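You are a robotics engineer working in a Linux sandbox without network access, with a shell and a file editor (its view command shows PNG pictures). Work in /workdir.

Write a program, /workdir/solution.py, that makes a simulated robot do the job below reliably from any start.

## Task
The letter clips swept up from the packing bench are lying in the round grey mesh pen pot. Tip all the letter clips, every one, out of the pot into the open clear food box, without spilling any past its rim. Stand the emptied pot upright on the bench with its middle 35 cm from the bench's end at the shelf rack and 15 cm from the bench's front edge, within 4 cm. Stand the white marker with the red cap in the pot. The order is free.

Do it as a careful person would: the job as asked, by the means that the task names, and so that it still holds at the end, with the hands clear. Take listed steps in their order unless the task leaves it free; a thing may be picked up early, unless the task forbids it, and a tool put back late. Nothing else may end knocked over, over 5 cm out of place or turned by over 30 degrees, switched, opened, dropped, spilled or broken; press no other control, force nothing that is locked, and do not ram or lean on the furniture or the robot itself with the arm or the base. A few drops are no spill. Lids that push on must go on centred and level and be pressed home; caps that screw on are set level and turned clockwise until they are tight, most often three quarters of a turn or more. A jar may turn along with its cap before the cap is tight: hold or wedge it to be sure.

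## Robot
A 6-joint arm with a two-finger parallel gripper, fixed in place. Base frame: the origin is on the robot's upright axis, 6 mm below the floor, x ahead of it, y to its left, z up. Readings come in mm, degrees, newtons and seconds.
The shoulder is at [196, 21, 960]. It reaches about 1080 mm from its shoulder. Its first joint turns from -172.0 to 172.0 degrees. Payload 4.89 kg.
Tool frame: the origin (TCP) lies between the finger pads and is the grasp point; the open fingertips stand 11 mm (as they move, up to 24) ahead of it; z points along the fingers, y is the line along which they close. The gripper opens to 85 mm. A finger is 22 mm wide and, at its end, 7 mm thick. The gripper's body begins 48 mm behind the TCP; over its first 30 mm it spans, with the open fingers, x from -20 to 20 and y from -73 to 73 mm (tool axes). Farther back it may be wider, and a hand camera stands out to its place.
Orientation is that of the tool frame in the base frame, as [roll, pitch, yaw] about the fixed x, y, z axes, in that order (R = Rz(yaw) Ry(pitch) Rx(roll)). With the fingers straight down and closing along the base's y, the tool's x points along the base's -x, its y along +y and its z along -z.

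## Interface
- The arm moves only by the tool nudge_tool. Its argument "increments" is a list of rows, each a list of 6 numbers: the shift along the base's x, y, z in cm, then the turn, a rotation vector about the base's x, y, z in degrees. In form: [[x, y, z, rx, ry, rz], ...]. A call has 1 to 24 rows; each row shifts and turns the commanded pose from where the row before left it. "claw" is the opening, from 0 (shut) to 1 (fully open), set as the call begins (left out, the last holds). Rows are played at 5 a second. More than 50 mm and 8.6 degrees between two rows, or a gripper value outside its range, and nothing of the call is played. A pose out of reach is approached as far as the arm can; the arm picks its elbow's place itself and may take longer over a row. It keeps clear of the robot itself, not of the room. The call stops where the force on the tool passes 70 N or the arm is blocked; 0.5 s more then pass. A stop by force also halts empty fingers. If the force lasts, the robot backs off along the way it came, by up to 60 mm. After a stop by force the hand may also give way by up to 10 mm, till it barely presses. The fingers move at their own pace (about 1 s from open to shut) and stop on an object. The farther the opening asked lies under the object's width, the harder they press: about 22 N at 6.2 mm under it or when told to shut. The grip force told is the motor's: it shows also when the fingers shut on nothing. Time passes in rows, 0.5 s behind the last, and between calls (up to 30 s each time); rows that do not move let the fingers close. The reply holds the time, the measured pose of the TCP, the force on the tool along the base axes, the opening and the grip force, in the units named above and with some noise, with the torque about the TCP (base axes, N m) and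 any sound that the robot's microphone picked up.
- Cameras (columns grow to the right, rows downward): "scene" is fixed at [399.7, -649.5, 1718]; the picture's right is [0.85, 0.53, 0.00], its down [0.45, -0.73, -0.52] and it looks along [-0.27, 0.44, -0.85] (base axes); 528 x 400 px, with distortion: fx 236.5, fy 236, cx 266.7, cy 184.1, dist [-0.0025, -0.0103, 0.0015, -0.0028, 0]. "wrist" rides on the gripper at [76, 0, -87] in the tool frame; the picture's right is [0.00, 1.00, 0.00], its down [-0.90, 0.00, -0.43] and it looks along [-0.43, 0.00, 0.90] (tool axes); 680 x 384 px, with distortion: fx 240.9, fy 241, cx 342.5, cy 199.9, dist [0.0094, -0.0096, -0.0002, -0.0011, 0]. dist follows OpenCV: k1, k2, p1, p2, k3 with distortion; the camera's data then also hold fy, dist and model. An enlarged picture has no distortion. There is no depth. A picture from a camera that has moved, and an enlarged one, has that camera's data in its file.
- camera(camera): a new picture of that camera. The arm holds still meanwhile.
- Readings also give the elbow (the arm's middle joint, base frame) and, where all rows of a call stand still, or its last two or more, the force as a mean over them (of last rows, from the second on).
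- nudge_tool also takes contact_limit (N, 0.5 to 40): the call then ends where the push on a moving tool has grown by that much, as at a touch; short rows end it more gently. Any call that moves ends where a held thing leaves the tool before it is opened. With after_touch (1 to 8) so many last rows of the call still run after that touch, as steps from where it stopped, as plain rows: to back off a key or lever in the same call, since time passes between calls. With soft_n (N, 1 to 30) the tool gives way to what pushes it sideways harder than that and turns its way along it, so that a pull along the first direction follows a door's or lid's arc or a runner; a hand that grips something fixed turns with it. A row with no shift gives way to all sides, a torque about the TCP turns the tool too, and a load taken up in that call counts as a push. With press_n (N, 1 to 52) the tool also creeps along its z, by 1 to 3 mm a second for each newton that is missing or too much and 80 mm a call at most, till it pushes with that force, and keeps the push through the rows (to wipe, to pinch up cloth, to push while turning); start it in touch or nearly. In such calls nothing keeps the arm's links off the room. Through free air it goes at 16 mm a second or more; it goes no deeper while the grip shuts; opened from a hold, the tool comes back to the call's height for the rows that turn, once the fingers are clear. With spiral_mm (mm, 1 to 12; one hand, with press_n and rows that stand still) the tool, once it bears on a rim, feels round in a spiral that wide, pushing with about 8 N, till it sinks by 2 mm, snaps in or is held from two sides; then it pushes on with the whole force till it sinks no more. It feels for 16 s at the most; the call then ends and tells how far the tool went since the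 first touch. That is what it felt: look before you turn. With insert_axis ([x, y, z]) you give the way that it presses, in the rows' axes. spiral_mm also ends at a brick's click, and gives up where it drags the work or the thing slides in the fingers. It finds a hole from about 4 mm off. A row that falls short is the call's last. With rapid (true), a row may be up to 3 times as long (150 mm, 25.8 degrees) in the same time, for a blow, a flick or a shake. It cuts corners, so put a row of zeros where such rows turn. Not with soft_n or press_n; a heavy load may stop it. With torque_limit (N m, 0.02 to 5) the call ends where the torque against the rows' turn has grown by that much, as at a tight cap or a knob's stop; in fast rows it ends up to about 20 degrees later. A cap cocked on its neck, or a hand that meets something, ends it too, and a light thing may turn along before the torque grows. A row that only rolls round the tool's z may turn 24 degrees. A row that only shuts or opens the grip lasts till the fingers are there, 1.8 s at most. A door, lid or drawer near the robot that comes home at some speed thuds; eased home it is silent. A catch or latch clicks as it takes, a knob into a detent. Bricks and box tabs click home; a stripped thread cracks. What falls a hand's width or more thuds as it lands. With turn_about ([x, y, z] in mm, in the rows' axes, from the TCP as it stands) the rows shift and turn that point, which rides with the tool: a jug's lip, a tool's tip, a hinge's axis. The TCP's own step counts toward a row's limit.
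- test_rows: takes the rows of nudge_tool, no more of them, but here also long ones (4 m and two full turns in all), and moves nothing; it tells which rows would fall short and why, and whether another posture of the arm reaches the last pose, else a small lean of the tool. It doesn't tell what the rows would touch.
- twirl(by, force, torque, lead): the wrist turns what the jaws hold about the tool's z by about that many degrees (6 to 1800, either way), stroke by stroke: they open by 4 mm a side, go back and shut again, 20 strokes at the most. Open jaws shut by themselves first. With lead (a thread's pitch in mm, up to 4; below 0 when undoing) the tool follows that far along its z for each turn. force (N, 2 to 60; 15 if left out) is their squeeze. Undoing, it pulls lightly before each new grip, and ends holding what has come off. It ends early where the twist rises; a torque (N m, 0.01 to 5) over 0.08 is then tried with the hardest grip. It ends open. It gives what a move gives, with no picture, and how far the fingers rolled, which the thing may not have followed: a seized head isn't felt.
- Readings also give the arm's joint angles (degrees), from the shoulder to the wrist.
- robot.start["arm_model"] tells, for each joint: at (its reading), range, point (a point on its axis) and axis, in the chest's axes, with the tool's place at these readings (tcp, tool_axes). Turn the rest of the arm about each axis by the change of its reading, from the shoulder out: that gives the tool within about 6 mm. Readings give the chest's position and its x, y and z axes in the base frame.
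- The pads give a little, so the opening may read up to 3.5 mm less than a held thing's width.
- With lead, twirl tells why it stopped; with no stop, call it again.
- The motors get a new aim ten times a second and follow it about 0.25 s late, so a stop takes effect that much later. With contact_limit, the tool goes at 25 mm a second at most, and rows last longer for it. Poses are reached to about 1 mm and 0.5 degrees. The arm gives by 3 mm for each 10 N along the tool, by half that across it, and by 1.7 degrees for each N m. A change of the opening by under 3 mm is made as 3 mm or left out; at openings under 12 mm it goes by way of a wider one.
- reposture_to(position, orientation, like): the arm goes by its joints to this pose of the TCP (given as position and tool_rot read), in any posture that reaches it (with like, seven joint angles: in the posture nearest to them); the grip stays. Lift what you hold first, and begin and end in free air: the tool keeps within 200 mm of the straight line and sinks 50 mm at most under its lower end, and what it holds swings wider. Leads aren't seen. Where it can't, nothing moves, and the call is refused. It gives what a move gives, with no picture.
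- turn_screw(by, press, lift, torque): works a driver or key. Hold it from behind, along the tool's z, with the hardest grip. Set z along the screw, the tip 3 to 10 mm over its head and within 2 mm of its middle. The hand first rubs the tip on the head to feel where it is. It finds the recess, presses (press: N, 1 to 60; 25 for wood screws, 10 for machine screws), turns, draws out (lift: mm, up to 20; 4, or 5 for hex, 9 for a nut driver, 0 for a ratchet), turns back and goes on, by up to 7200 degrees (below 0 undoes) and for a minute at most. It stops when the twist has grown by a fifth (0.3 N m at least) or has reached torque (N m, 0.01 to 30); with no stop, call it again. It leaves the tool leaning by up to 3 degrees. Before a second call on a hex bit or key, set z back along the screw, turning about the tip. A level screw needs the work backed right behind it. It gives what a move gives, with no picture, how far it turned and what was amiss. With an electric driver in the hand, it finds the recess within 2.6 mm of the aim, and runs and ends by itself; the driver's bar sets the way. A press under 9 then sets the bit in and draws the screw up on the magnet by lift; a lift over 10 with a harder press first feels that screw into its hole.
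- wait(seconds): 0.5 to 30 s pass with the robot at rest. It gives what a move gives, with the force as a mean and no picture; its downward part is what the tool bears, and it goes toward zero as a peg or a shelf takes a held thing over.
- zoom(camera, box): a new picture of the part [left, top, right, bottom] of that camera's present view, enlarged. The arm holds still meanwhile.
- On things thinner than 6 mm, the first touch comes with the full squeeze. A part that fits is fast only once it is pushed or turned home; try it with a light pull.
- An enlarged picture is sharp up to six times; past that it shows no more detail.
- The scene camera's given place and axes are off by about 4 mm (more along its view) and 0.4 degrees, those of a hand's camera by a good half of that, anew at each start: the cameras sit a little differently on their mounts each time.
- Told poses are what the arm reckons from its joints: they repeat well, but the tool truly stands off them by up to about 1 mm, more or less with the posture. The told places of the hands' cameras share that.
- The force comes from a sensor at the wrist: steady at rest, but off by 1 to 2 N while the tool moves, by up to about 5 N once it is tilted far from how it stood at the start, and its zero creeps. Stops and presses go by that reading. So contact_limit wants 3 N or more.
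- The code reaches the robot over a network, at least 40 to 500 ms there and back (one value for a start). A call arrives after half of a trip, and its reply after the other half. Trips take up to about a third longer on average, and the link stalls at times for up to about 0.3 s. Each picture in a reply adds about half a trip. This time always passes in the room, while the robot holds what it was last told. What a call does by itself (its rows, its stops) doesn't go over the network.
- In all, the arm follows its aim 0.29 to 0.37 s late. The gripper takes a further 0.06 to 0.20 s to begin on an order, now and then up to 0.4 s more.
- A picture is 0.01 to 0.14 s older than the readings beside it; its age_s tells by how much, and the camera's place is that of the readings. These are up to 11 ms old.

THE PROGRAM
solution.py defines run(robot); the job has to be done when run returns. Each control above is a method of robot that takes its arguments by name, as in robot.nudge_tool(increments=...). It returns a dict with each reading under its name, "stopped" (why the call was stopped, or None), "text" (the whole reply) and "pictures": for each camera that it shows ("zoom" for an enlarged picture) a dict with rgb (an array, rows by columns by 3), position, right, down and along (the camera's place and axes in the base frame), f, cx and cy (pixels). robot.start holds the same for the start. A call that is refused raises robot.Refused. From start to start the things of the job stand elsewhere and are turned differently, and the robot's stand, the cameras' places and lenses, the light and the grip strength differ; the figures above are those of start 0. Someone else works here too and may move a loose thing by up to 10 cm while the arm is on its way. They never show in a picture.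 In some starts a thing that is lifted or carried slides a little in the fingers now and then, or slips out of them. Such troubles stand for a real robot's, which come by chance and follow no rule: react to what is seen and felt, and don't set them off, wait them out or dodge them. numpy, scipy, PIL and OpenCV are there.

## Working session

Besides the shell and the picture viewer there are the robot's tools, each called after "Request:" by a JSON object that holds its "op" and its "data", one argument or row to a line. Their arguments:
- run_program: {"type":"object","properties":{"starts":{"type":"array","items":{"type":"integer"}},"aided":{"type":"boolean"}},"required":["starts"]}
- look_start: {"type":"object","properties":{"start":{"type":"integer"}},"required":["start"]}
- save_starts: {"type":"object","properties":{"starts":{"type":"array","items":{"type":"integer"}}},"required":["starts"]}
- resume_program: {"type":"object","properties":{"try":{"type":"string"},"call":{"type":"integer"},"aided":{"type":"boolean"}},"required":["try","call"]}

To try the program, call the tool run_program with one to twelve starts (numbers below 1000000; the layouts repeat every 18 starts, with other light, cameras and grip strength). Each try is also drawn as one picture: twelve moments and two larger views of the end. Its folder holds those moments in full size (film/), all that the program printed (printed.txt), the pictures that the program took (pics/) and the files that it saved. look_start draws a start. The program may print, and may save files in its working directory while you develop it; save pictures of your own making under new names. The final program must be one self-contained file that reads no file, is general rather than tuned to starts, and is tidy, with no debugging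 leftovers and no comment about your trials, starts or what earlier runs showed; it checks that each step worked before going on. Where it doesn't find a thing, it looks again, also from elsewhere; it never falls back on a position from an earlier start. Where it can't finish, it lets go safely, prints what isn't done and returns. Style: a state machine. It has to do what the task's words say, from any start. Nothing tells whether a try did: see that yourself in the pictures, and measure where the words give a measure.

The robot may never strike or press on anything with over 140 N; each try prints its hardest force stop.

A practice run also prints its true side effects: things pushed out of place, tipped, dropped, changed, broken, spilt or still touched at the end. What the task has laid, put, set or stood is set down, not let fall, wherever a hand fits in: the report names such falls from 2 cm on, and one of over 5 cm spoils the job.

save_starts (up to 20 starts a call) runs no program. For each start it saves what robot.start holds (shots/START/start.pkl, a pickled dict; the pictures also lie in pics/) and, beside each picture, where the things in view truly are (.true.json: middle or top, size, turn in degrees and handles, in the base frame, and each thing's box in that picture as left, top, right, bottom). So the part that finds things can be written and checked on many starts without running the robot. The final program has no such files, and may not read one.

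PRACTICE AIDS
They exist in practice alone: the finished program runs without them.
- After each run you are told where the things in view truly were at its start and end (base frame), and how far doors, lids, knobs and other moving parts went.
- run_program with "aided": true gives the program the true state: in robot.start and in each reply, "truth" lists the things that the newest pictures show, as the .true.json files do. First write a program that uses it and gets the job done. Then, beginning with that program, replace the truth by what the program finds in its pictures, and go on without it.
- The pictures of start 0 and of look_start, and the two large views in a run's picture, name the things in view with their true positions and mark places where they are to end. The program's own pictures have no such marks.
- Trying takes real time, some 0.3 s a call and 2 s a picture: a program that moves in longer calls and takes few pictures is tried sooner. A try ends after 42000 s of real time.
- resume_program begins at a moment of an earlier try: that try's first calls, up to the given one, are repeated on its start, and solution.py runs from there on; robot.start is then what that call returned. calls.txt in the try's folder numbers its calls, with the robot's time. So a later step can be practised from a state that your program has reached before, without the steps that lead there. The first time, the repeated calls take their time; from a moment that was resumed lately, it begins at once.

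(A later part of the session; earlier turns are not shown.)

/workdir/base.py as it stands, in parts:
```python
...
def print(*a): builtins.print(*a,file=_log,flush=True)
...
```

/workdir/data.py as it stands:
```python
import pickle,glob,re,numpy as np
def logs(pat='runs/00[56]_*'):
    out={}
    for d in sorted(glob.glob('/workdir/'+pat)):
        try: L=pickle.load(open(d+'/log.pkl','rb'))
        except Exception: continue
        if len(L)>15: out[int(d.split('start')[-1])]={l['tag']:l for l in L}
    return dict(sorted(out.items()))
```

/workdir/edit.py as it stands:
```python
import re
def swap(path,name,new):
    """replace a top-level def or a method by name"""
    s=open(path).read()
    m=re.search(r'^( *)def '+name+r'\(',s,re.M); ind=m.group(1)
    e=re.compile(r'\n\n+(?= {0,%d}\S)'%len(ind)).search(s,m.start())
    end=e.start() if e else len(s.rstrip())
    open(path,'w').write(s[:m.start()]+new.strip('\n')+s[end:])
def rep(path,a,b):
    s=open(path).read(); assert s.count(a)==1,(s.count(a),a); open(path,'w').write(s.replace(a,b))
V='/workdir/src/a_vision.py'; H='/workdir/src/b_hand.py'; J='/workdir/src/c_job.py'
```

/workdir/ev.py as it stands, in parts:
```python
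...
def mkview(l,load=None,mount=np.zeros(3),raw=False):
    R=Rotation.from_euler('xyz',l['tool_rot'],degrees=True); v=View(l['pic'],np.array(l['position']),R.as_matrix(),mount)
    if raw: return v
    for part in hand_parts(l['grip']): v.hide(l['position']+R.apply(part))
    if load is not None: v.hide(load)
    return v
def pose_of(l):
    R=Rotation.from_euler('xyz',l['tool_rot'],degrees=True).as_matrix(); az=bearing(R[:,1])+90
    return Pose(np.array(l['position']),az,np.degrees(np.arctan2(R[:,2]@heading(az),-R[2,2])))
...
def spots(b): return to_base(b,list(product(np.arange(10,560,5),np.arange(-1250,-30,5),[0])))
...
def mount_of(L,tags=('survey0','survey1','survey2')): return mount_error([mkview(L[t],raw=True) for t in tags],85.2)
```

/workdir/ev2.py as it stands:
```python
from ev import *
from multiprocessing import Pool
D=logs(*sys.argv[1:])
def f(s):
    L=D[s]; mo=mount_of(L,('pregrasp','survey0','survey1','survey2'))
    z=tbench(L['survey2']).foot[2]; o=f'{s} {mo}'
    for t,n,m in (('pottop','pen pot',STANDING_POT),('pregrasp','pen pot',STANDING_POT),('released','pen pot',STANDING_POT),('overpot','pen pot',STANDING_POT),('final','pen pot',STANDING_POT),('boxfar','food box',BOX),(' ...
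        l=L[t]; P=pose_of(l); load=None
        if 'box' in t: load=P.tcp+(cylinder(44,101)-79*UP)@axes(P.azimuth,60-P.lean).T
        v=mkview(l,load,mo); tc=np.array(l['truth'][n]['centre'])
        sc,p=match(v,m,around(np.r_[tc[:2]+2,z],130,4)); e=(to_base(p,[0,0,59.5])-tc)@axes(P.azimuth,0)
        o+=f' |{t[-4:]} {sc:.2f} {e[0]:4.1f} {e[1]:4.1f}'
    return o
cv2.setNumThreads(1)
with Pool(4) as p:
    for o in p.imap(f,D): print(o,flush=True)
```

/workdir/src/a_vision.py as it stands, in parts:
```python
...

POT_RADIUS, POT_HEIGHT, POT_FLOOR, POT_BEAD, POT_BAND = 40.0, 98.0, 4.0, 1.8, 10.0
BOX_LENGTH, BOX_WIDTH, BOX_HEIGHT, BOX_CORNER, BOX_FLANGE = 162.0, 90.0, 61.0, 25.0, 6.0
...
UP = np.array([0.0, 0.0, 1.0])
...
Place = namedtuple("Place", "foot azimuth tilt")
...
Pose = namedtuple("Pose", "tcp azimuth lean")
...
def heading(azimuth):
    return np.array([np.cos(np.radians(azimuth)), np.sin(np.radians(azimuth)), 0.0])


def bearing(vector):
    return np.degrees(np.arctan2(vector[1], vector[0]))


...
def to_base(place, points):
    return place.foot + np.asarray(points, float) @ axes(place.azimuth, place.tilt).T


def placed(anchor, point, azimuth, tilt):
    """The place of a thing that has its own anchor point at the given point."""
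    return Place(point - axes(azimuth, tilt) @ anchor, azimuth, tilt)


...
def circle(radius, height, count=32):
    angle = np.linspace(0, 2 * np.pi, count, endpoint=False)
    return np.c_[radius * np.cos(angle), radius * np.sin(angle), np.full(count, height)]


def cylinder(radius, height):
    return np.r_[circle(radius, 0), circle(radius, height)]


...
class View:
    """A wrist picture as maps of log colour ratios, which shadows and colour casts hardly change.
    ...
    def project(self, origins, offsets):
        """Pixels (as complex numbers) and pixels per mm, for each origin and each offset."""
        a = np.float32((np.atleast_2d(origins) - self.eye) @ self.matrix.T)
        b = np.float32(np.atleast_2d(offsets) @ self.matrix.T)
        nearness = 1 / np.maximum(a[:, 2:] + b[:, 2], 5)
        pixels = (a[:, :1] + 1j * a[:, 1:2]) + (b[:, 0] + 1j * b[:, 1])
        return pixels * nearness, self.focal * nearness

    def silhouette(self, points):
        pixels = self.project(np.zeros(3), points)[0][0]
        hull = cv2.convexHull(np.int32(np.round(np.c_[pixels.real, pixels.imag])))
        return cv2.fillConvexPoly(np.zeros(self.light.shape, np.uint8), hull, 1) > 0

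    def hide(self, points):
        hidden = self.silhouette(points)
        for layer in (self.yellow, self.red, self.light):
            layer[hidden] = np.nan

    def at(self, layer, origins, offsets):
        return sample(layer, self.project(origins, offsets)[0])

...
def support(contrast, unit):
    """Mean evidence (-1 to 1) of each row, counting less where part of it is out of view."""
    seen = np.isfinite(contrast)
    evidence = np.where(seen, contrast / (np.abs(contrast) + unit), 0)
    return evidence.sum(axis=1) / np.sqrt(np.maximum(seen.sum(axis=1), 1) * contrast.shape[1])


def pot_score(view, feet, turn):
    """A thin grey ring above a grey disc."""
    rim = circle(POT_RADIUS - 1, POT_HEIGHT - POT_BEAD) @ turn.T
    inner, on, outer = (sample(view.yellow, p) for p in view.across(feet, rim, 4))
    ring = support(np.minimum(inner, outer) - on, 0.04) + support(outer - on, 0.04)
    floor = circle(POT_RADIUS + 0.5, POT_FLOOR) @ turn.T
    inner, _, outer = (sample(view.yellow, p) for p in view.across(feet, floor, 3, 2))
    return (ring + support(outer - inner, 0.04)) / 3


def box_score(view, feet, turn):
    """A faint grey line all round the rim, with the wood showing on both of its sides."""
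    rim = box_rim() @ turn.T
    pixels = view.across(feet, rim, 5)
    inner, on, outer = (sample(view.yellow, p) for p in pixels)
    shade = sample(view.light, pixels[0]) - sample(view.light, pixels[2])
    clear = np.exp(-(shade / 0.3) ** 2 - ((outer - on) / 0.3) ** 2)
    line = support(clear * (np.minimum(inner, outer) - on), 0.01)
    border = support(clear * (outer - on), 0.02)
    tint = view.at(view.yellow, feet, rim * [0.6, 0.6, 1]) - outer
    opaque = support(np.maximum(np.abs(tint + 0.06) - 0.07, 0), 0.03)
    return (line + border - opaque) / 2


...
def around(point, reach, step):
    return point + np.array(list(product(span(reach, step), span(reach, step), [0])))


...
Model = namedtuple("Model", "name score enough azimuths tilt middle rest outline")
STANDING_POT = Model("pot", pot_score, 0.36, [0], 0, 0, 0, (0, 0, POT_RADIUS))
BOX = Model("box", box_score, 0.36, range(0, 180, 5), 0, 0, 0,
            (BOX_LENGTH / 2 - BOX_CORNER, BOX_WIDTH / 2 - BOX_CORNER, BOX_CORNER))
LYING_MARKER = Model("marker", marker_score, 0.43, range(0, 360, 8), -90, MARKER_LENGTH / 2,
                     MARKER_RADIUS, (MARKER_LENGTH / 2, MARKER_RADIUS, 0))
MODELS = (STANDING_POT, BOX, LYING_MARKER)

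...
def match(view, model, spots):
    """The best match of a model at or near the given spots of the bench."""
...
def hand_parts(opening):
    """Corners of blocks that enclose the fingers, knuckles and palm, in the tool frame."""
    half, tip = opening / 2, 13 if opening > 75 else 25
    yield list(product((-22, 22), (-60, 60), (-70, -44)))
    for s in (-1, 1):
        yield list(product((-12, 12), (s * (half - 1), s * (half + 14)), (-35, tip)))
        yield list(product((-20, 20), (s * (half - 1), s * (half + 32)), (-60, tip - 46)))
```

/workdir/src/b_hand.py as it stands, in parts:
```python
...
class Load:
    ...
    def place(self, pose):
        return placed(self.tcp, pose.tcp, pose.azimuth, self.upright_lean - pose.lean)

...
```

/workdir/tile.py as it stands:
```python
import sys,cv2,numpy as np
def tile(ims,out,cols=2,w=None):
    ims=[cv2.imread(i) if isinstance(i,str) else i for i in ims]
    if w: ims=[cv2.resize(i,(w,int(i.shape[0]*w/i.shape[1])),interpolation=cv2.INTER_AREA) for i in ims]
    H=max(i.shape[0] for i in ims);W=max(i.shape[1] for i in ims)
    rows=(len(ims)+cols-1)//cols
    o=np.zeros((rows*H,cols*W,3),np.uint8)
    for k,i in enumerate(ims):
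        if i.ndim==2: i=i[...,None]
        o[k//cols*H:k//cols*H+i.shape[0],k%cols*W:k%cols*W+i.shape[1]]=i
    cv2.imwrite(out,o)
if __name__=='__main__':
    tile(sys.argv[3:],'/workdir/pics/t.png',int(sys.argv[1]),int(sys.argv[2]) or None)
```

Request:
{"op": "run_program", "data": {
  "starts": [3,10]
}}

```text
start 3: the program ran to its end; ended at 216 s after 90 calls; force stops 0; side effects: none; picture: runs/008_start3/film.png
truly, at the start (base frame, mm): pen pot middle [454.0, -351.0, 963.0], turned -179.0 degrees; food box middle [703.0, -64.0, 944.0], turned -88.0 degrees; letter clip middle [454.0, -353.0, 924.0], turned -179.0 degrees; letter clip middle [454.0, -353.0, 936.0], turned -179.0 degrees; letter clip middle [454.0, -353.0, 949.0], turned -179.0 degrees; packing bench top [818.0, -373.0, 914.0], turned -97.0 degrees; marker pen middle [822.0, -91.0, 923.0], turned -7.0 degrees; clip tail middle [454.0, -349.0, 955.0], turned to -0.0 degrees (shut 0.0, open 22.0)
truly, at the end (base frame, mm): pen pot middle [612.0, 104.0, 963.0], turned 159.0 degrees; food box middle [703.0, -67.0, 944.0], turned -87.0 degrees; letter clip middle [701.0, -65.0, 931.0], turned -81.0 degrees; letter clip middle [694.0, -28.0, 924.0], turned -2.0 degrees; letter clip middle [698.0, -107.0, 924.0], turned 120.0 degrees; packing bench top [818.0, -373.0, 914.0], turned -97.0 degrees; marker pen middle [609.0, 105.0, 977.0], turned 73.0 degrees; marker cap middle [609.0, 106.0, 1029.0], turned 73.0 degrees; clip tail middle [693.0, -32.0, 929.0], turned to -0.0 degrees (shut 0.0, open 22.0); clip tail middle [704.0, -62.0, 926.0], turned to -0.0 degrees (shut 0.0, open 22.0); clip tail middle [702.0, -105.0, 929.0], turned to -0.0 degrees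 (shut 0.0, open 22.0); cleaning cloth middle [870.0, 225.0, 926.0], its own corners [[800.0, 301.0, 917.0], [795.0, 288.0, 923.0], [788.0, 290.0, 928.0], [809.0, 301.0, 935.0]], 28% lying open
truly, parts that move: clip tail turns from 0 (shut) to 22 (open) degrees: -0 at the start, -0 to -0 on the way, -0 at the end; kitchen scale tare button slides from 0 (shut) to 2 (open) mm: -0 at the start, -0 to -0 on the way, -0 at the end; top drawer slides from 0 (shut) to 475 (open) mm: 0 at the start, 0 to 0 on the way, 0 at the end; clip tail turns from 0 (shut) to 22 (open) degrees: -0 at the start, -0 to -0 on the way, -0 at the end; clip tail turns from 0 (shut) to 22 (open) degrees: -0 at the start, -0 to -0 on the way, -0 at the end; clip tail turns from 0 (shut) to 22 (open) degrees: -0 at the start, -0 to -0 on the way, -0 at the end
Setback in place_pot: the pot was not where it had been
The job is done.
goal [613.5 106.  913.6]

start 10: the program ran to its end; ended at 199 s after 107 calls; force stops 0; side effects: pen pot tipped; picture: runs/008_start10/film.png
truly, at the start (base frame, mm): pen pot middle [539.0, -391.0, 950.0], turned -145.0 degrees; food box middle [584.0, -209.0, 931.0], turned -39.0 degrees; letter clip middle [541.0, -392.0, 936.0], turned -145.0 degrees; packing bench top [917.0, -338.0, 901.0], turned -92.0 degrees; marker pen middle [896.0, -57.0, 910.0], turned -2.0 degrees; clip tail middle [538.0, -389.0, 942.0], turned to -0.0 degrees (shut 0.0, open 22.0)
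truly, at the end (base frame, mm): pen pot middle [740.0, 169.0, 941.0], turned -48.0 degrees; food box middle [584.0, -209.0, 931.0], turned -39.0 degrees; letter clip middle [601.0, -228.0, 912.0], turned 102.0 degrees; letter clip middle [563.0, -174.0, 926.0], turned 44.0 degrees; packing bench top [917.0, -338.0, 901.0], turned -92.0 degrees; marker pen middle [896.0, -57.0, 910.0], turned -2.0 degrees; cleaning cloth middle [916.0, 262.0, 913.0], its own corners [[840.0, 332.0, 904.0], [836.0, 318.0, 910.0], [829.0, 320.0, 915.0], [849.0, 332.0, 922.0]], 28% lying open; clip tail middle [567.0, -179.0, 926.0], turned to -0.0 degrees (shut 0.0, open 22.0)
truly, parts that move: clip tail turns from 0 (shut) to 22 (open) degrees: -0 at the start, -0 to -0 on the way, -0 at the end; top drawer slides from 0 (shut) to 475 (open) mm: 0 at the start, 0 to 0 on the way, 0 at the end; second drawer slides from 0 (shut) to 475 (open) mm: 0 at the start, 0 to 0 on the way, 0 at the end; kitchen scale tare button slides from 0 (shut) to 2 (open) mm: -0 at the start, -0 to -0 on the way, -0 at the end; clip tail turns from 0 (shut) to 22 (open) degrees: -0 at the start, -0 to -0 on the way, -0 at the end; clip tail turns from 0 (shut) to 22 (open) degrees: -0 at the start, -0 to -0 on the way, -0 at the end; clip tail turns from 0 (shut) to 22 (open) degrees: -0 at the start, -0 to -0 on the way, -0 at the end; clip tail turns from 0 (shut) to 22 (open) degrees: -0 at the start, -0 to -0 on the way, -0 at the end
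Setback in place_pot: the pot slipped out of the fingers
Giving up: the pot is nowhere to be seen on the bench
Not done: standing the pot at its place; standing the marker in the pot
goal [672.6 120.6 900.6]
```

```bash
cd /workdir && cat runs/008_start3/log.txt; grep -n -A22 '== place_pot' runs/008_start10/log.txt
```

```text
  t0.0 [ 300.9 -245.1 1308.8] 180 0 w 85.2 F [0.0, 0.0, 0.0]  
== survey
  t2.8 [ 560.4 -380.2 1327.6] 180 0 w 85.2 F [0.3, 0.2, 0.4]  
   pic 0
  t6.2 [ 599.8  -78.8 1327.8] 180 -0 w 85.2 F [-0.5, 0.2, 0.4]  
   pic 1
  t9.5 [ 559.9  200.1 1327.7] 180 0 w 85.2 F [0.3, -0.4, 0.2]  
   pic 2
     match_bench ([505.1 472.9 908. ] -6.75 0)
     match pot/0 0.38 [ 451.8 -351.7  908. ] az0
     match pot/0 0.49 [ 453.8 -356.6  908. ] az0
     match pot/0 0.23 [ 454.6 -363.7  908. ] az0
     match box/0 0.56 [702.9 -64.1 908. ] az93
     match box/0 0.64 [703.7 -65.5 908. ] az93
     match box/0 0.52 [704.8 -67.7 908. ] az92
     match marker/-90 0.21 [ 703.6 -568.7  908. ] az98
     match marker/-90 0.58 [820.2 -99.7 908. ] az84
     match marker/-90 0.19 [ 821.3 -102.   908. ] az85
== feel_bench
   free_spot 110 80 -> [612.9 107.7 908. ]
  t25.2 [613.1 106.7 961.7] 180 0 w 85.2 F [0.2, -0.3, 0.1]  
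   pic 3
     mount_error [1.  1.2 0.4]
  t29.1 [612.9 106.7 962. ] 180 0 w 0.0 F [0.2, -0.3, 0.1]  
  t31.9 [613.1 107.  937.6] 180 0 w 0.0 F [0.1, -0.3, 1.0] stopped in row 10: the force on the tool changed by as much as was asked; the commanded po 
  t33.4 [612.9 107.4 982.4] 180 -0 w 0.0 F [0.0, 0.0, 0.4]  
  t36.5 [613.  107.4 982.1] 180 -0 w 85.2 F [0.2, 0.1, 0.4]  
     match_bench ([507.3 471.7 913.6] -7.00 0)
     match pot/0 0.39 [ 451.8 -351.   913.6] az0
     match pot/0 0.50 [ 453.4 -351.6  913.6] az0
     match pot/0 0.24 [ 454.3 -356.2  913.6] az0
     match box/0 0.47 [699.6 -67.4 913.6] az92
     match box/0 0.57 [700.6 -64.6 913.6] az93
     match box/0 0.45 [700.8 -63.  913.6] az92
     match marker/-90 0.22 [ 702.2 -565.8  913.6] az98
     match marker/-90 0.58 [815.5 -98.1 913.6] az84
     match marker/-90 0.20 [ 930.7 -502.7  913.6] az239
== take_pot
  t52.2 [ 459.  -213.4 1127.1] 51 3 w 85.2 F [-0.1, 0.0, 0.0]  
  t55.6 [ 394.6 -348.7 1132.9] -3 20 w 85.2 F [0.7, -0.2, -0.1]  
   pic 4
     match pot/0 0.64 [ 453.  -350.2  913.6] az0
  t59.5 [ 387.5 -347.  1030.2] -3 60 w 85.2 F [2.4, -1.2, 0.3]  
   pic 5
     match pot/0 0.69 [ 454.4 -349.8  913.6] az0
   still_there pot . -> True
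  t64.1 [ 453.  -349.9  992.2] -3 60 w 85.2 F [2.5, -0.9, 0.3]  
  t66.5 [ 452.8 -349.9  992.2] -3 60 w 79.6 F [2.5, -1.0, 0.5]  
  t67.9 [ 453.2 -349.6 1012.3] -3 60 w 79.6 F [3.1, -1.4, -1.6]  
== pour
  t74.0 [ 531.8 -222.3 1094.9] 87 3 w 79.6 F [0.2, -0.7, -1.5]  
  t79.8 [ 678.7   13.  1117.3] 252 0 w 79.6 F [-0.2, -0.9, -0.8]  
  t81.8 [ 697.    42.3 1119.6] 273 0 w 79.6 F [-0.8, -0.5, -1.8]  
   pic 6
     follow 0.26 [-2.7  0.3 78.7] 59.5
     match box/0 0.64 [703.6 -65.  913.6] az92
  t85.2 [ 701.2   12.6 1059. ] 272 -5 w 79.6 F [-0.1, -0.6, -1.0]  
   pic 7
     follow 0.28 [-2.9 -0.  79.2] 60.5
     match box/0 0.52 [702.6 -70.8 913.6] az92
   still_there box . -> True
  t88.6 [ 701.8   -3.8 1030.2] 272 -31 w 79.6 F [0.2, -1.5, -1.0]  
  t93.4 [ 703.   -31.8 1031.6] 272 -67 w 79.6 F [1.6, -3.0, 0.2]  
   pic 8
     black_area 0
   pic 9
     black_area 0
  t98.2 [ 696.4   41.6 1119.3] 272 0 w 79.6 F [0.1, 0.2, -1.3]  
   pic 10
     follow 0.28 [-2.   0.3 77.9] 61.0
     black_area 0
     black_area 0
== place_pot
   free_spot 62.00 20.00 -> [613.5 106.  913.6]
  t103.8 [ 631.4   97.4 1010.5] 335 11 w 79.6 F [0.7, -0.2, -0.6]  
  t106.8 [ 612.2  107.4 1006.3] 335 61 w 79.6 F [2.6, -0.7, -0.5]  
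   pic 11
     follow 0.33 [-3.  -0.1 78.9] 61.0
  t109.3 [ 611.2  107.1 1004.8] 335 61 w 79.6 F [2.5, -0.8, -0.6]  
  t111.4 [610.8 106.9 992.8] 335 61 w 79.6 F [3.0, -0.9, 0.8] stopped in row 6: the force on the tool changed by as much as was asked; the commanded pos 
  t113.6 [610.8 106.9 992.7] 335 61 w 85.2 F [2.5, -0.8, 0.1]  
  t115.6 [ 563.1  129.2 1022.4] 335 61 w 85.2 F [2.6, -0.7, 0.3]  
   pic 12
     match pot/0 0.05 [ 581.6 -266.4  913.6] az0
  t121.9 [ 562.2  166.3 1224.5] 254 2 w 85.2 F [-0.2, -0.3, -0.2]  
  t125.5 [ 561.1  200.8 1327. ] 180 0 w 85.2 F [-0.1, -0.3, 0.3]  
   pic 13
     match pot/0 0.46 [613.1 105.  913.6] az0
== recover
  t130.5 [ 561.1  200.8 1327. ] 180 0 w 85.2 F [0.0, -0.1, 0.2]  
  t132.5 [ 560.7  201.  1387.2] 180 0 w 85.2 F [0.1, -0.1, 0.3]  
== take_pot
  t138.3 [ 571.    63.2 1133.5] 45 15 w 85.2 F [0.4, -0.5, 0.2]  
  t139.7 [ 570.8   62.7 1133.3] 45 20 w 85.2 F [1.1, -0.8, -0.2]  
   pic 14
     match pot/0 0.75 [611.5 106.6 913.6] az0
  t143.6 [ 565.3   60.8 1029.8] 45 60 w 85.2 F [2.4, -2.5, 0.8]  
   pic 15
     match pot/0 0.70 [612.5 107.6 913.6] az0
   still_there pot . -> True
  t148.2 [611.7 106.8 992.7] 45 60 w 85.2 F [2.1, -2.4, 0.7]  
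  t150.6 [611.6 106.7 992.9] 45 60 w 79.6 F [2.1, -2.4, 1.1]  
  t152.0 [ 611.5  106.8 1013.4] 45 60 w 79.6 F [2.7, -2.4, -0.8]  
== place_pot
   free_spot 62.00 20.00 -> [613.5 106.  913.6]
  t156.1 [ 630.3  122.1 1009.6] 45 10 w 79.6 F [0.4, -0.3, -0.6]  
  t159.1 [ 613.5  106.1 1007.9] 45 60 w 79.6 F [2.6, -2.5, -0.8]  
   pic 16
     follow 0.31 [-2.7 -0.3 79. ] 61.0
  t161.6 [ 611.6  103.5 1004.4] 44 61 w 79.6 F [2.7, -2.3, 0.2]  
  t163.8 [611.9 103.9 993. ] 45 61 w 79.6 F [2.7, -2.0, 0.6] stopped in row 7: the force on the tool changed by as much as was asked; the commanded pos 
  t166.0 [611.9 103.9 993. ] 45 61 w 85.2 F [2.3, -2.2, 1.0]  
  t167.8 [ 574.4   67.3 1022.3] 45 61 w 85.2 F [3.1, -2.4, 0.4]  
   pic 17
     match pot/0 0.71 [612.9 105.6 913.6] az0
== take_marker
  t172.6 [ 769.5 -152.2 1043.1] 84 10 w 85.2 F [0.1, -0.4, 0.6]  
   pic 18
     match marker/-90 0.74 [818.1 -97.1 913.6] az83
  t175.7 [ 813.2 -147.2  969.3] 84 35 w 42.4 F [0.5, -1.4, 0.3]  
   pic 19
     match marker/-90 0.73 [819.7 -97.7 913.6] az84
   still_there marker . -> True
  t180.0 [ 811.9 -145.8  938.4] 84 35 w 42.4 F [0.8, -1.3, 1.6] stopped in row 13: the force on the tool changed by as much as was asked; the commanded po 
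  t181.2 [ 812.1 -146.2  942.1] 84 35 w 42.4 F [0.7, -1.6, 0.3]  
  t183.8 [ 812.1 -145.4  942.5] 84 35 w 21.2 F [0.6, -1.7, 1.1]  
  t185.4 [ 811.9 -146.3  969.2] 83 35 w 21.2 F [1.1, -1.5, 0.2]  
== stand_marker
  t191.2 [ 612.7  105.4 1158.7] 158 -20 w 21.2 F [0.9, 0.0, -0.3]  
  t192.4 [ 612.8  105.1 1158.5] 158 -20 w 21.2 F [1.2, -0.3, -0.1]  
   pic 20
     follow 0.57 [ 15.6   0.3 117.1] -50.5
     match pot/0 0.54 [613.3 102.8 913.6] az0
  t195.8 [ 599.   108.2 1152.8] 158 -51 w 21.2 F [2.2, -0.3, -0.1]  
   pic 21
     follow 0.53 [ 16.6   0.6 117. ] -52.5
     match pot/0 0.42 [614.3 102.8 913.6] az0
   still_there pot . -> True
  t202.3 [ 599.   108.2 1083.2] 158 -51 w 21.2 F [1.9, -0.4, 0.3]  
  t207.1 [ 598.9  108.2 1034.8] 158 -51 w 21.2 F [2.4, -0.2, 1.5] stopped in row 20: the force on the tool changed by as much as was asked; the commanded po 
  t209.7 [ 598.9  108.2 1034.8] 158 -51 w 42.8 F [2.0, -0.3, 0.3]  
  t211.4 [ 556.1  125.5 1072.6] 158 -51 w 42.8 F [2.3, -0.3, 0.0]  
== inspect
  t215.0 [ 612.3  103.1 1172.9] 180 10 w 84.8 F [-0.7, -0.3, 0.8]  
   pic 22
     match pot/0 0.45 [612.3 103.4 913.6] az0
   pic 23
     red_area 286
160:== place_pot
161-   free_spot 62.00 20.00 -> [672.6 120.6 900.6]
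162-  t161.2 [690.5 137.7 996. ] 45 1 w 59.2 F [0.3, 0.2, -0.3] stopped in row 20: the held thing left the tool; the commanded pose is now the measured on 
163-== recover
164-  t165.6 [690.4 137.7 996.1] 45 1 w 85.2 F [0.1, 0.2, -0.2]  
165-  t167.1 [ 689.9  136.8 1056.6] 45 1 w 85.2 F [0.2, 0.0, -0.4]  
166-== take_pot
167-  t172.6 [ 478.9 -388.7 1120.9] -1 20 w 85.2 F [0.3, -0.4, 0.3]  
168-   pic 31
169-     match pot/0 0.17 [ 423.9 -320.7  900.6] az0
170-  t178.3 [ 540.9   64.  1280.4] 138 1 w 85.2 F [0.0, -0.4, -0.2]  
171-  t180.7 [ 560.   199.3 1328.2] 180 -0 w 85.2 F [0.2, -0.3, -0.5]  
172-   pic 32
173-     match pot/0 0.20 [ 992.  -475.3  900.6] az0
174-  t183.8 [ 599.3  -80.4 1328.4] 180 0 w 85.2 F [-0.3, -0.1, -0.8]  
175-   pic 33
176-     match pot/0 0.22 [ 889.3 -554.   900.6] az0
177-  t186.9 [ 559.3 -379.3 1328.6] 180 0 w 85.2 F [0.1, 0.2, 0.0]  
178-   pic 34
179-     match pot/0 0.24 [ 986.9 -421.2  900.6] az0
180-  t191.2 [ 620.9 -349.7 1207.7] 90 10 w 85.2 F [-0.5, 0.1, 0.4]  
181-   pic 35
182-     match pot/0 0.19 [ 890.1 -529.   900.6] az0
```

View /workdir/runs/008_start10/film.png

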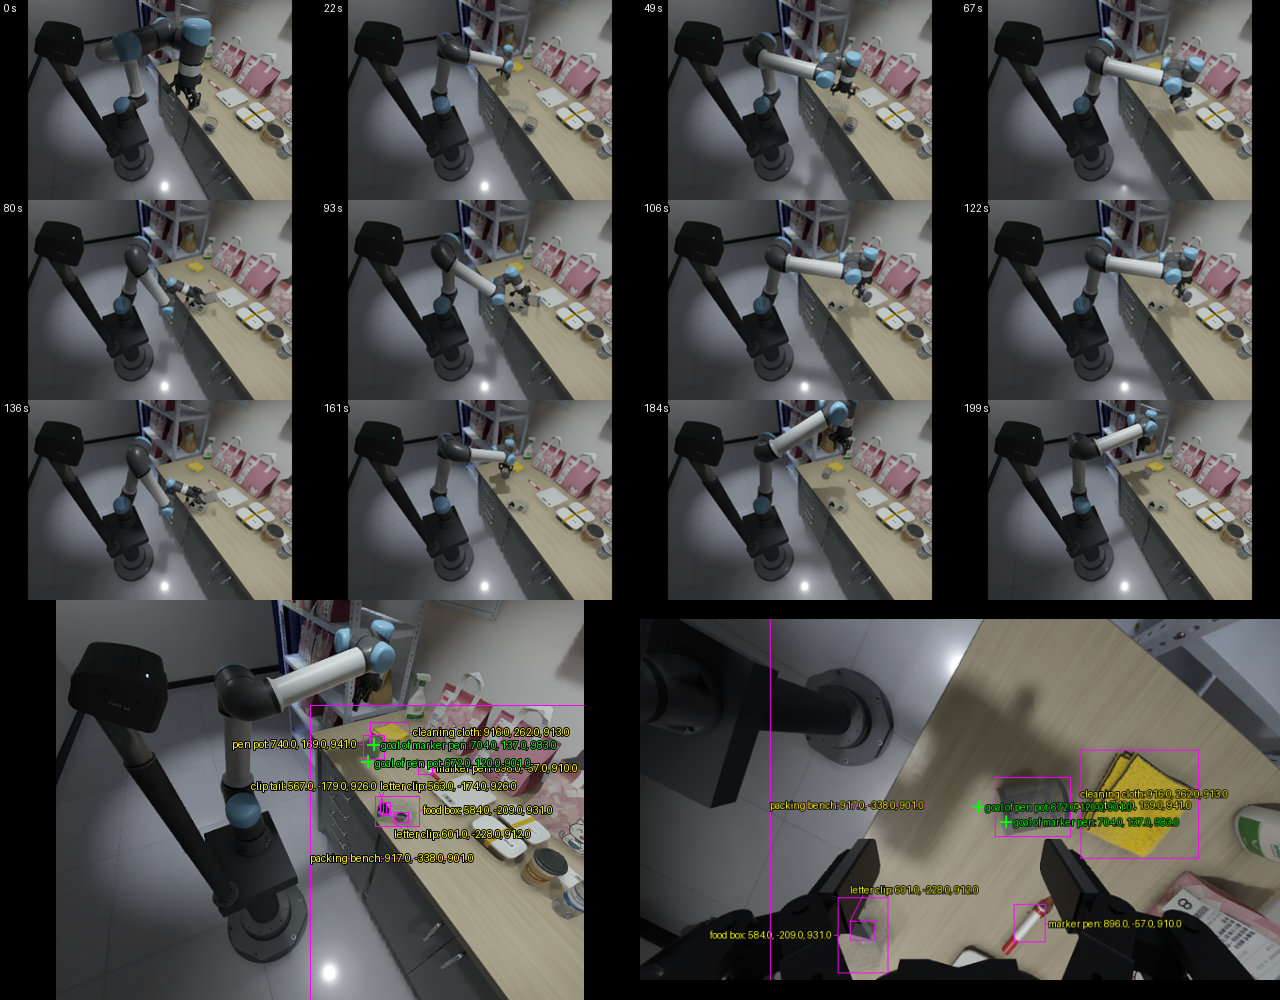

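```bash
cd /workdir && sed -n 38,160p runs/008_start10/log.txt | grep -v '^  t' | tr '\n' ';' | tr -s ' '; ls runs/008_start10/pics | tail -14; cd runs/008_start10/pics; python3 ../../../tile.py 2 680 $(ls *.png | tail -6 | head -2) $(ls *.png | tail -2)
```

```text
== take_pot; pic 4; match pot/0 0.56 [ 539.1 -390.1 900.6] az0; pic 5; match pot/0 0.63 [ 538.1 -389.7 900.6] az0; still_there pot . -> True;== pour; pic 6; follow 0.36 [ 0.4 -0.3 77.1] 58.0; match box/0 0.60 [ 583.8 -208.6 900.6] az139; pic 7; follow 0.33 [-0.1 -0.3 77.5] 58.0; match box/0 0.48 [ 584.4 -209.2 900.6] az141; still_there box . -> True; pic 8; black_area 1915; pic 9; black_area 1973; pic 10; follow 0.36 [ 1. -0.3 79.1] 55.0; black_area 0; black_area 0;== pour; pic 11; follow 0.38 [ 1.5 -0.3 78.2] 55.0; match box/0 0.56 [ 583.2 -207.6 900.6] az142; pic 12; follow 0.36 [ 1. -0.6 79.1] 55.0; match box/0 0.47 [ 611.4 -230.8 900.6] az140; still_there box . -> True; pic 13; black_area 1503; pic 14; black_area 1581; pic 15; follow 0.38 [ 0.6 -0.6 80. ] 55.0; black_area 0; black_area 0;== pour; pic 16; follow 0.38 [ 1. -0.6 79.6] 55.0; match box/0 0.58 [ 583.8 -207.6 900.6] az139; pic 17; follow 0.36 [ 1. -0.6 79.1] 55.0; match box/0 0.47 [ 613.2 -231.6 900.6] az141; still_there box . -> True; pic 18; black_area 1669; pic 19; black_area 1605; pic 20; follow 0.38 [ 1.5 -0.6 78.7] 55.0; black_area 0; black_area 0;== pour; pic 21; follow 0.38 [ 1. -0.3 79.1] 55.0; match box/0 0.56 [ 583.4 -207.6 900.6] az140; pic 22; follow 0.36 [ 0.7 -0.6 79.8] 53.5; match box/0 0.47 [ 609.4 -229.6 900.6] az140; still_there box . -> True; pic 23; black_area 1282; pic 24; black_area 1389; pic 25; follow 0.38 [ 0.3 -0.3 80.2] 51.5; black_area 0; black_area 0;== pour; pic 26; follow 0.38 [-0.7 -0.6 81.1] 52.0; match box/0 0.56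 [ 583.8 -207.2 900.6] az139; pic 27; follow 0.36 [ 2.4 -0.3 78.3] 50.5; match box/0 0.46 [ 580.8 -204.2 900.6] az139; still_there box . -> True; pic 28; black_area 0; pic 29; black_area 0; pic 30; follow 0.37 [ 2. -0.3 79.2] 51.0; black_area 0; black_area 0;== place_pot;114_wrist.json
114_wrist.png
117_wrist.json
117_wrist.png
120_wrist.json
120_wrist.png
122_wrist.json
122_wrist.png
124_wrist.json
124_wrist.png
127_wrist.json
127_wrist.png
129_wrist.json
129_wrist.png
```

View /workdir/pics/t.png

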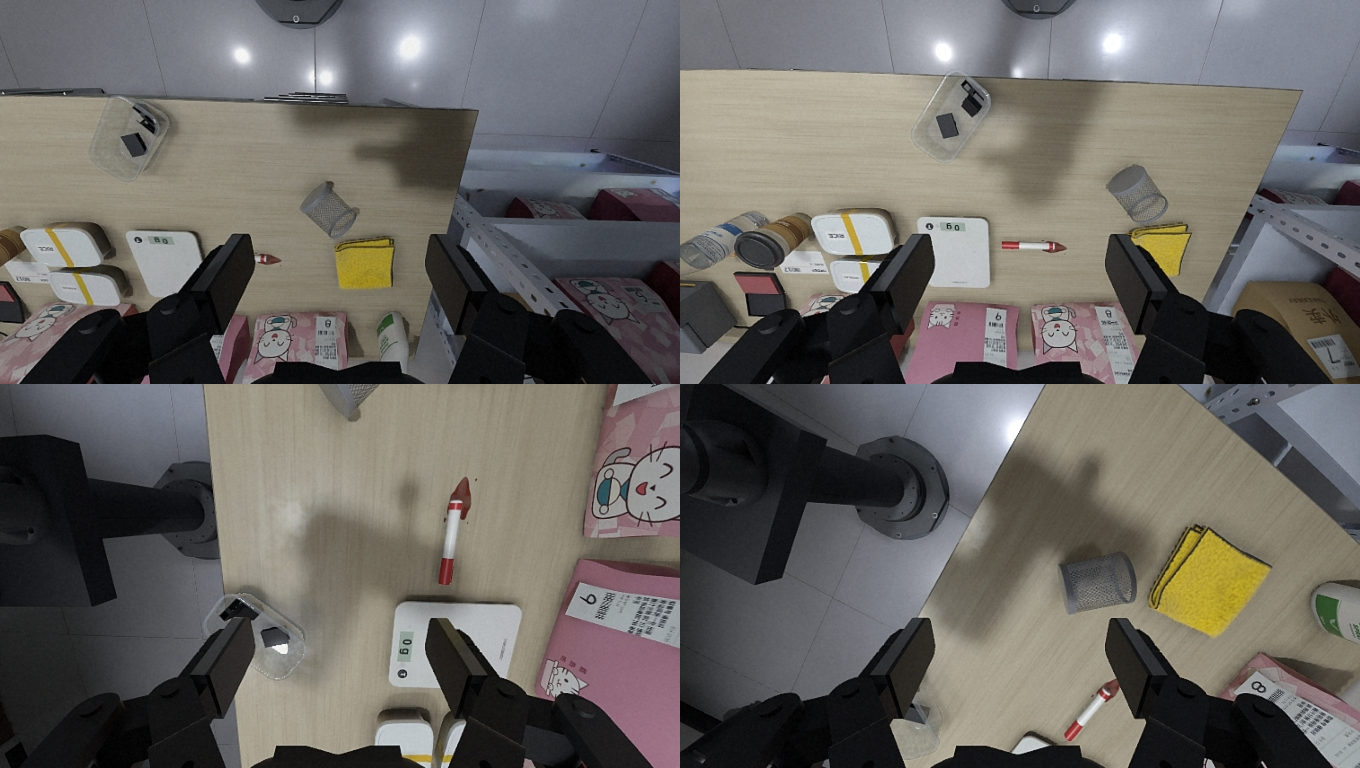

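```bash
cd /workdir && cat > sh.py <<'E'
import pickle,sys,cv2,numpy as np
from tile import tile
def shots(d): return pickle.load(open(f'/workdir/runs/{d}/shots.pkl','rb'))
if __name__=='__main__':
    L=shots(sys.argv[1]); tile([np.uint8(255*(L[int(i)]['shot'][0]['rgb'][...,::-1]/255.)**0.8) for i in sys.argv[2:]],'pics/t.png',2)
E
python3 sh.py 008_start10 8 13 24 28
```

```text
(no output)
```

View /workdir/pics/t.png

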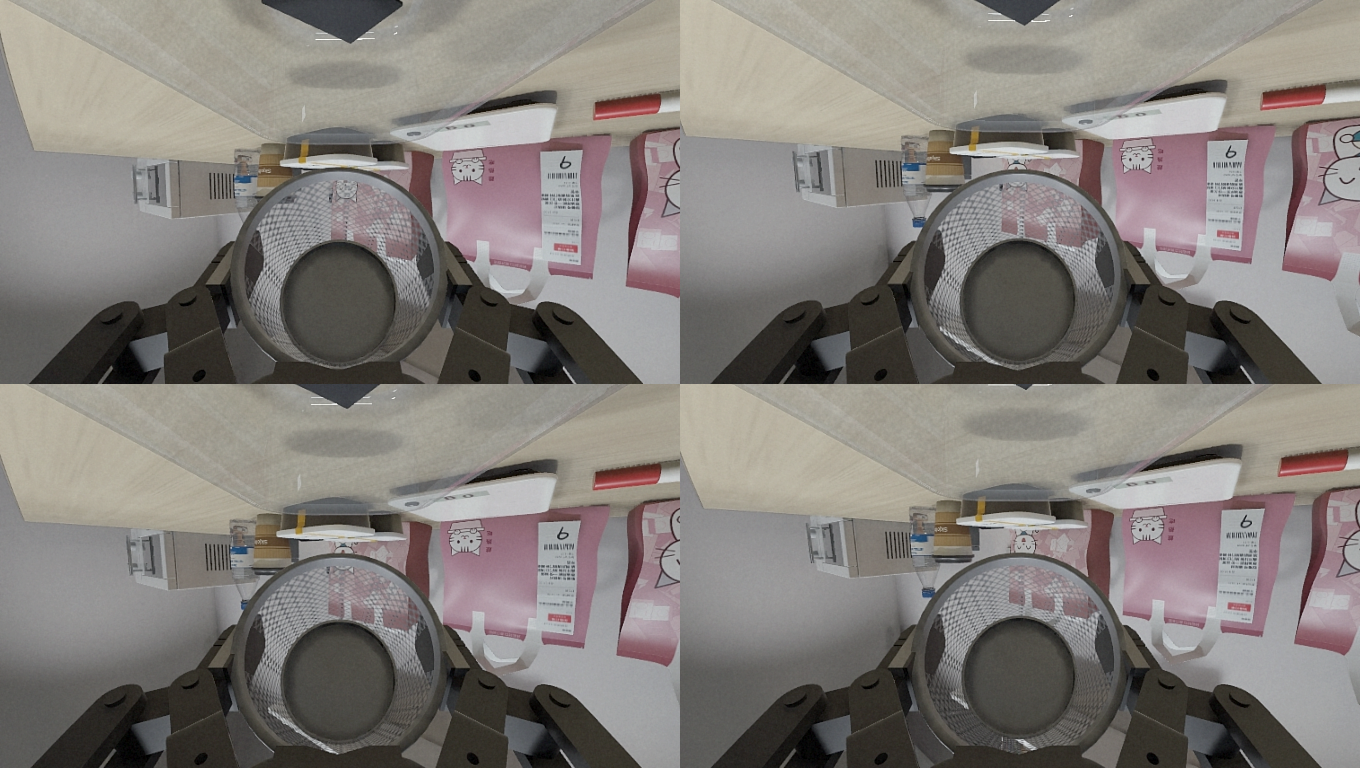

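```bash
cd /workdir && cat > ev8.py <<'E'
from ev import *
from sh import shots
from tile import tile
D=logs()
def vs(e):
    v=View(*e['shot'],e['mount'])
    for part in hand_parts(e['opening']): v.hide(v.tcp+part@v.tool.T)
    R=v.tool; az=bearing(R[:,1])+90
    return v,Pose(v.tcp,az,np.degrees(np.arctan2(R[:,2]@heading(az),-R[2,2])))
if __name__=='__main__':
  C=[(t,mkview(L[t],None,mount_of(L)),pose_of(L[t])) for t in ('poured','boxnear') for L in D.values()]+[('n',*vs(shots('008_start10')[i])) for i in (8,13,24,28)]
  for t,v,P in C:
    pl=placed(79*UP,P.tcp,P.azimuth,60-P.lean)
    ins=v.silhouette(to_base(pl,cylinder(35,98)*[1,.75,1])); fl=v.silhouette(to_base(pl,circle(30,4)))
    ref=np.nanpercentile(v.light[fl],50)
    x=np.where(ins,np.nan_to_num(v.light,nan=9),9)-ref
    o=[]
    for k in (7,11,15):
        m=cv2.dilate(x,np.ones((k,k))); o.append(f'{m.min():.2f}@{np.unravel_index(m.argmin(),m.shape)[0]}')
    print(t,f'{ref:.2f}',*o)
E
python3 ev8.py
```

```text
poured 4.27 -0.43@243 -0.21@245 -0.06@311
poured 4.35 -0.51@250 -0.25@252 -0.10@253
poured 4.27 -0.46@242 -0.27@243 -0.11@245
poured 4.17 -0.42@304 -0.24@311 -0.04@303
poured 4.36 -0.45@235 -0.24@236 -0.09@290
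poured 4.24 -0.44@255 -0.20@293 -0.08@308
poured 4.23 -0.41@305 -0.21@306 -0.08@303
poured 4.26 -0.35@295 -0.20@309 -0.06@311
poured 4.39 -0.43@248 -0.21@249 -0.07@309
poured 4.14 -0.49@250 -0.30@251 -0.13@253
poured 4.19 -0.54@251 -0.25@250 -0.11@252
poured 4.20 -0.44@309 -0.23@306 -0.06@254
poured 4.37 -0.55@252 -0.32@253 -0.10@255
boxnear 3.36 -0.13@262 -0.08@289 -0.07@291
boxnear 3.37 -0.05@293 -0.02@269 -0.01@281
boxnear 3.52 -0.51@259 -0.42@260 -0.39@253
boxnear 3.28 -0.87@294 -0.76@296 -0.28@298
boxnear 3.94 -1.10@262 -1.07@267 -1.06@264
boxnear 3.03 -0.16@271 -0.01@306 0.01@294
boxnear 3.35 -0.88@307 -0.25@301 -0.19@284
boxnear 3.32 -0.77@315 -0.34@282 -0.32@277
boxnear 3.59 -0.64@268 -0.60@265 -0.59@263
boxnear 2.99 -0.15@298 -0.05@249 -0.02@255
boxnear 3.23 -0.14@287 -0.07@290 -0.02@247
boxnear 3.23 -0.90@294 -0.74@296 -0.29@296
boxnear 3.03 -0.11@298 -0.06@300 -0.00@293
n 4.18 -0.51@250 -0.30@247 -0.12@249
n 4.20 -0.54@244 -0.28@246 -0.13@248
n 4.14 -0.49@242 -0.24@243 -0.09@245
n 4.15 -0.48@237 -0.25@239 -0.09@241
```

```bash
cd /workdir && sed -i 's/ref=np.nanpercentile(v.light\[fl\],50)/ref=np.nanmedian(v.at(v.light,np.zeros(3),to_base(pl,circle(38,96,64))))/; s/for k in (7,11,15)/for k in (15,)/' ev8.py && python3 ev8.py | tr '\n' ';'
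cat > v4.py <<'E'
from ev8 import *
L=shots('008_start10'); ims=[]
for i in (32,33,37):
    v,P=vs(L[i]); c=v.project(np.array([740,169,941.]),np.zeros(3))[0][0,0]; x,y=int(c.real),int(c.imag)
    for lay in (v.yellow,v.light):
        a=lay[y-55:y+55,x-60:x+60]; a=np.nan_to_num((a-np.nanpercentile(a,1))/(np.nanpercentile(a,85)-np.nanpercentile(a,1)))
        ims.append(cv2.resize(np.uint8(np.clip(a*220,0,255)),None,fx=3.5,fy=3.5,interpolation=cv2.INTER_CUBIC))
tile(ims[::2]+ims[1::2],'pics/t.png',3)
E
python3 v4.py
```

```text
poured 4.84 -0.63@311;poured 4.78 -0.53@253;poured 4.78 -0.62@245;poured 4.45 -0.31@303;poured 4.91 -0.65@290;poured 4.26 -0.10@308;poured 4.64 -0.49@303;poured 4.64 -0.45@311;poured 4.97 -0.64@309;poured 4.64 -0.63@253;poured 4.79 -0.72@252;poured 4.60 -0.46@254;poured 4.96 -0.68@255;boxnear 4.64 -1.36@291;boxnear 4.05 -0.69@281;boxnear 4.49 -1.36@253;boxnear 4.36 -1.37@298;boxnear 4.57 -1.69@264;boxnear 4.49 -1.45@294;boxnear 4.41 -1.25@284;boxnear 4.45 -1.45@277;boxnear 4.66 -1.66@263;boxnear 3.62 -0.65@255;boxnear 3.89 -0.68@247;boxnear 4.37 -1.43@296;boxnear 4.62 -1.60@293;n 4.76 -0.70@249;n 4.54 -0.47@248;n 4.32 -0.27@245;n 4.38 -0.32@241;
```

View /workdir/pics/t.png

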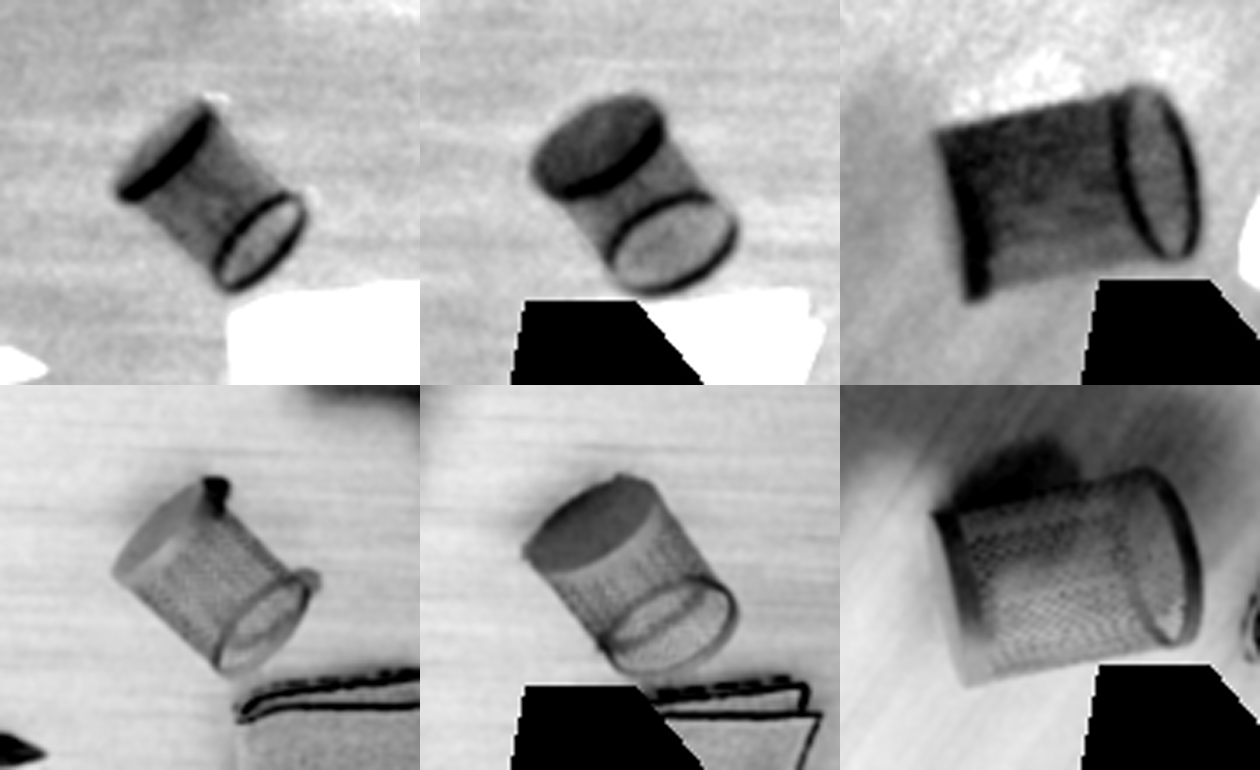

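```bash
cd /workdir && python3 - <<'E'
from edit import *
rep(V,'''BOX = Model("box"''','''LYING_POT = Model("pot", pot_score, 0.36, range(0, 360, 8), 90, POT_HEIGHT / 2, POT_RADIUS,
                  (POT_HEIGHT / 2, POT_RADIUS, 0))
BOX = Model("box"''')
rep(V,"MODELS = (STANDING_POT, BOX, LYING_MARKER)","MODELS = (STANDING_POT, LYING_POT, BOX, LYING_MARKER)")
E
cat > ev9.py <<'E'
from ev8 import *
L=shots('008_start10'); b=Place(np.array([535,475,900.6]),-2,0); tc=np.array([740,169,900.6])
for i in (32,33,34,35,36,37):
    v,P=vs(L[i]); t=time.time()
    a=match(v,LYING_POT._replace(azimuths=range(0,90,8)),around(tc+[2,2,0],40,5)); r=match(v,LYING_POT._replace(azimuths=range(96,360,8)),around(tc,60,4)); S=spots(b)
    f=match(v,LYING_POT,S[np.hypot(*(S-tc)[:,:2].T)>100])
    print(i,f'{a.score:.2f}',a.spot-tc,a.place.azimuth,f'rev {r.score:.2f} {r.place.azimuth} FP {f.score:.2f}',f.spot,f'stand {match(v,STANDING_POT,around(tc,130,3)).score:.2f}',round(time.time()-t))
E
python3 ev9.py
```

```text
32 0.43 [-2. -2.  0.] 42.0 rev 0.24 219.6 FP 0.23 [ 848.8 -365.   900.6] stand 0.13 3
33 0.47 [-2. -2.  0.] 41.6 rev 0.24 222.6 FP 0.27 [ 843.6 -470.9  900.6] stand 0.22 3
34 0.38 [-1.6 -3.4  0. ] 43.8 rev 0.23 223.0 FP 0.30 [ 906.9 -424.4  900.6] stand 0.18 3
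35 0.00 [-48.2 -48.2   0. ] -10.2 rev 0.00 85.8 FP 0.22 [ 825.5 -489.8  900.6] stand 0.00 2
36 0.14 [14.6  3.4  0. ] 29.8 rev 0.15 219.0 FP 0.18 [ 858.5 -197.2  900.6] stand 0.11 3
37 0.37 [-2.  -1.4  0. ] 42.0 rev 0.19 220.0 FP 0.24 [934.3  30.8 900.6] stand 0.15 3
```

```bash
cd /workdir && python3 - <<'E'
from edit import *
rep(V,"rim = circle(POT_RADIUS - 1, POT_HEIGHT - POT_BEAD) @ turn.T","rim = circle(POT_RADIUS - 0.5, POT_HEIGHT - 4) @ turn.T")
rep(V,"POT_RADIUS, POT_HEIGHT, POT_FLOOR, POT_BEAD, POT_BAND = 40.0, 98.0, 4.0, 1.8, 10.0","POT_RADIUS, POT_HEIGHT, POT_FLOOR, POT_BAND = 40.0, 98.0, 4.0, 10.0")
rep(V,'''def box_score(''','''def lying_pot_score(view, feet, turn):
    """The ring and the disc, with the mesh wall grey against the wood on both sides."""
    side = np.cross(turn[:, 2], feet - view.eye)
    side /= np.linalg.norm(side, axis=1, keepdims=True)
    line = np.outer(np.linspace(POT_BAND, POT_HEIGHT - POT_BAND, 8), turn[:, 2])
    walls = [support(view.at(view.yellow, feet + (POT_RADIUS + 5) * outward, line)
                     - view.at(view.yellow, feet + (POT_RADIUS - 3) * outward, line), 0.04)
             for outward in (side, -side)]
    return 0.75 * pot_score(view, feet, turn) + 0.25 * np.minimum(*walls)


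def box_score(''')
rep(V,'LYING_POT = Model("pot", pot_score,','LYING_POT = Model("pot", lying_pot_score,')
E
python3 ev9.py; python3 ev2.py | cut -c20-125
```

```text
32 0.49 [ 1.  -0.4  0. ] 40.6 rev 0.33 220.4 FP 0.26 [ 842.5 -449.7  900.6] stand 0.13 4
33 0.53 [0.6 0.  0. ] 42.8 rev 0.34 221.6 FP 0.29 [ 887.9 -664.5  900.6] stand 0.20 3
34 0.46 [-1.4  0.   0. ] 41.0 rev 0.33 222.4 FP 0.37 [ 852.8 -511.6  900.6] stand 0.17 3
35 0.00 [-48.2 -48.2   0. ] -10.2 rev 0.00 85.8 FP 0.31 [ 994.2 -429.6  900.6] stand 0.00 3
36 0.11 [14.6  3.4  0. ] 29.8 rev 0.11 232.6 FP 0.16 [ 594.8 -203.4  900.6] stand 0.11 3
37 0.46 [-1.   1.4  0. ] 42.0 rev 0.27 220.0 FP 0.21 [882.7 248.1 900.6] stand 0.16 3multiprocessing.pool.RemoteTraceback: 
"""
Traceback (most recent call last):
  File "/workdir/ev2.py", line 11, in f
    sc,p=match(v,m,around(np.r_[tc[:2]+2,z],130,4)); e=(to_base(p,[0,0,59.5])-tc)@axes(P.azimuth,0)
    ^^^^
ValueError: too many values to unpack (expected 2)
"""

The above exception was the direct cause of the following exception:

Traceback (most recent call last):
  File "/workdir/ev2.py", line 16, in <module>
    for o in p.imap(f,D): print(o,flush=True)
             ~~~~~~^^^^^
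ValueError: too many values to unpack (expected 2)
```

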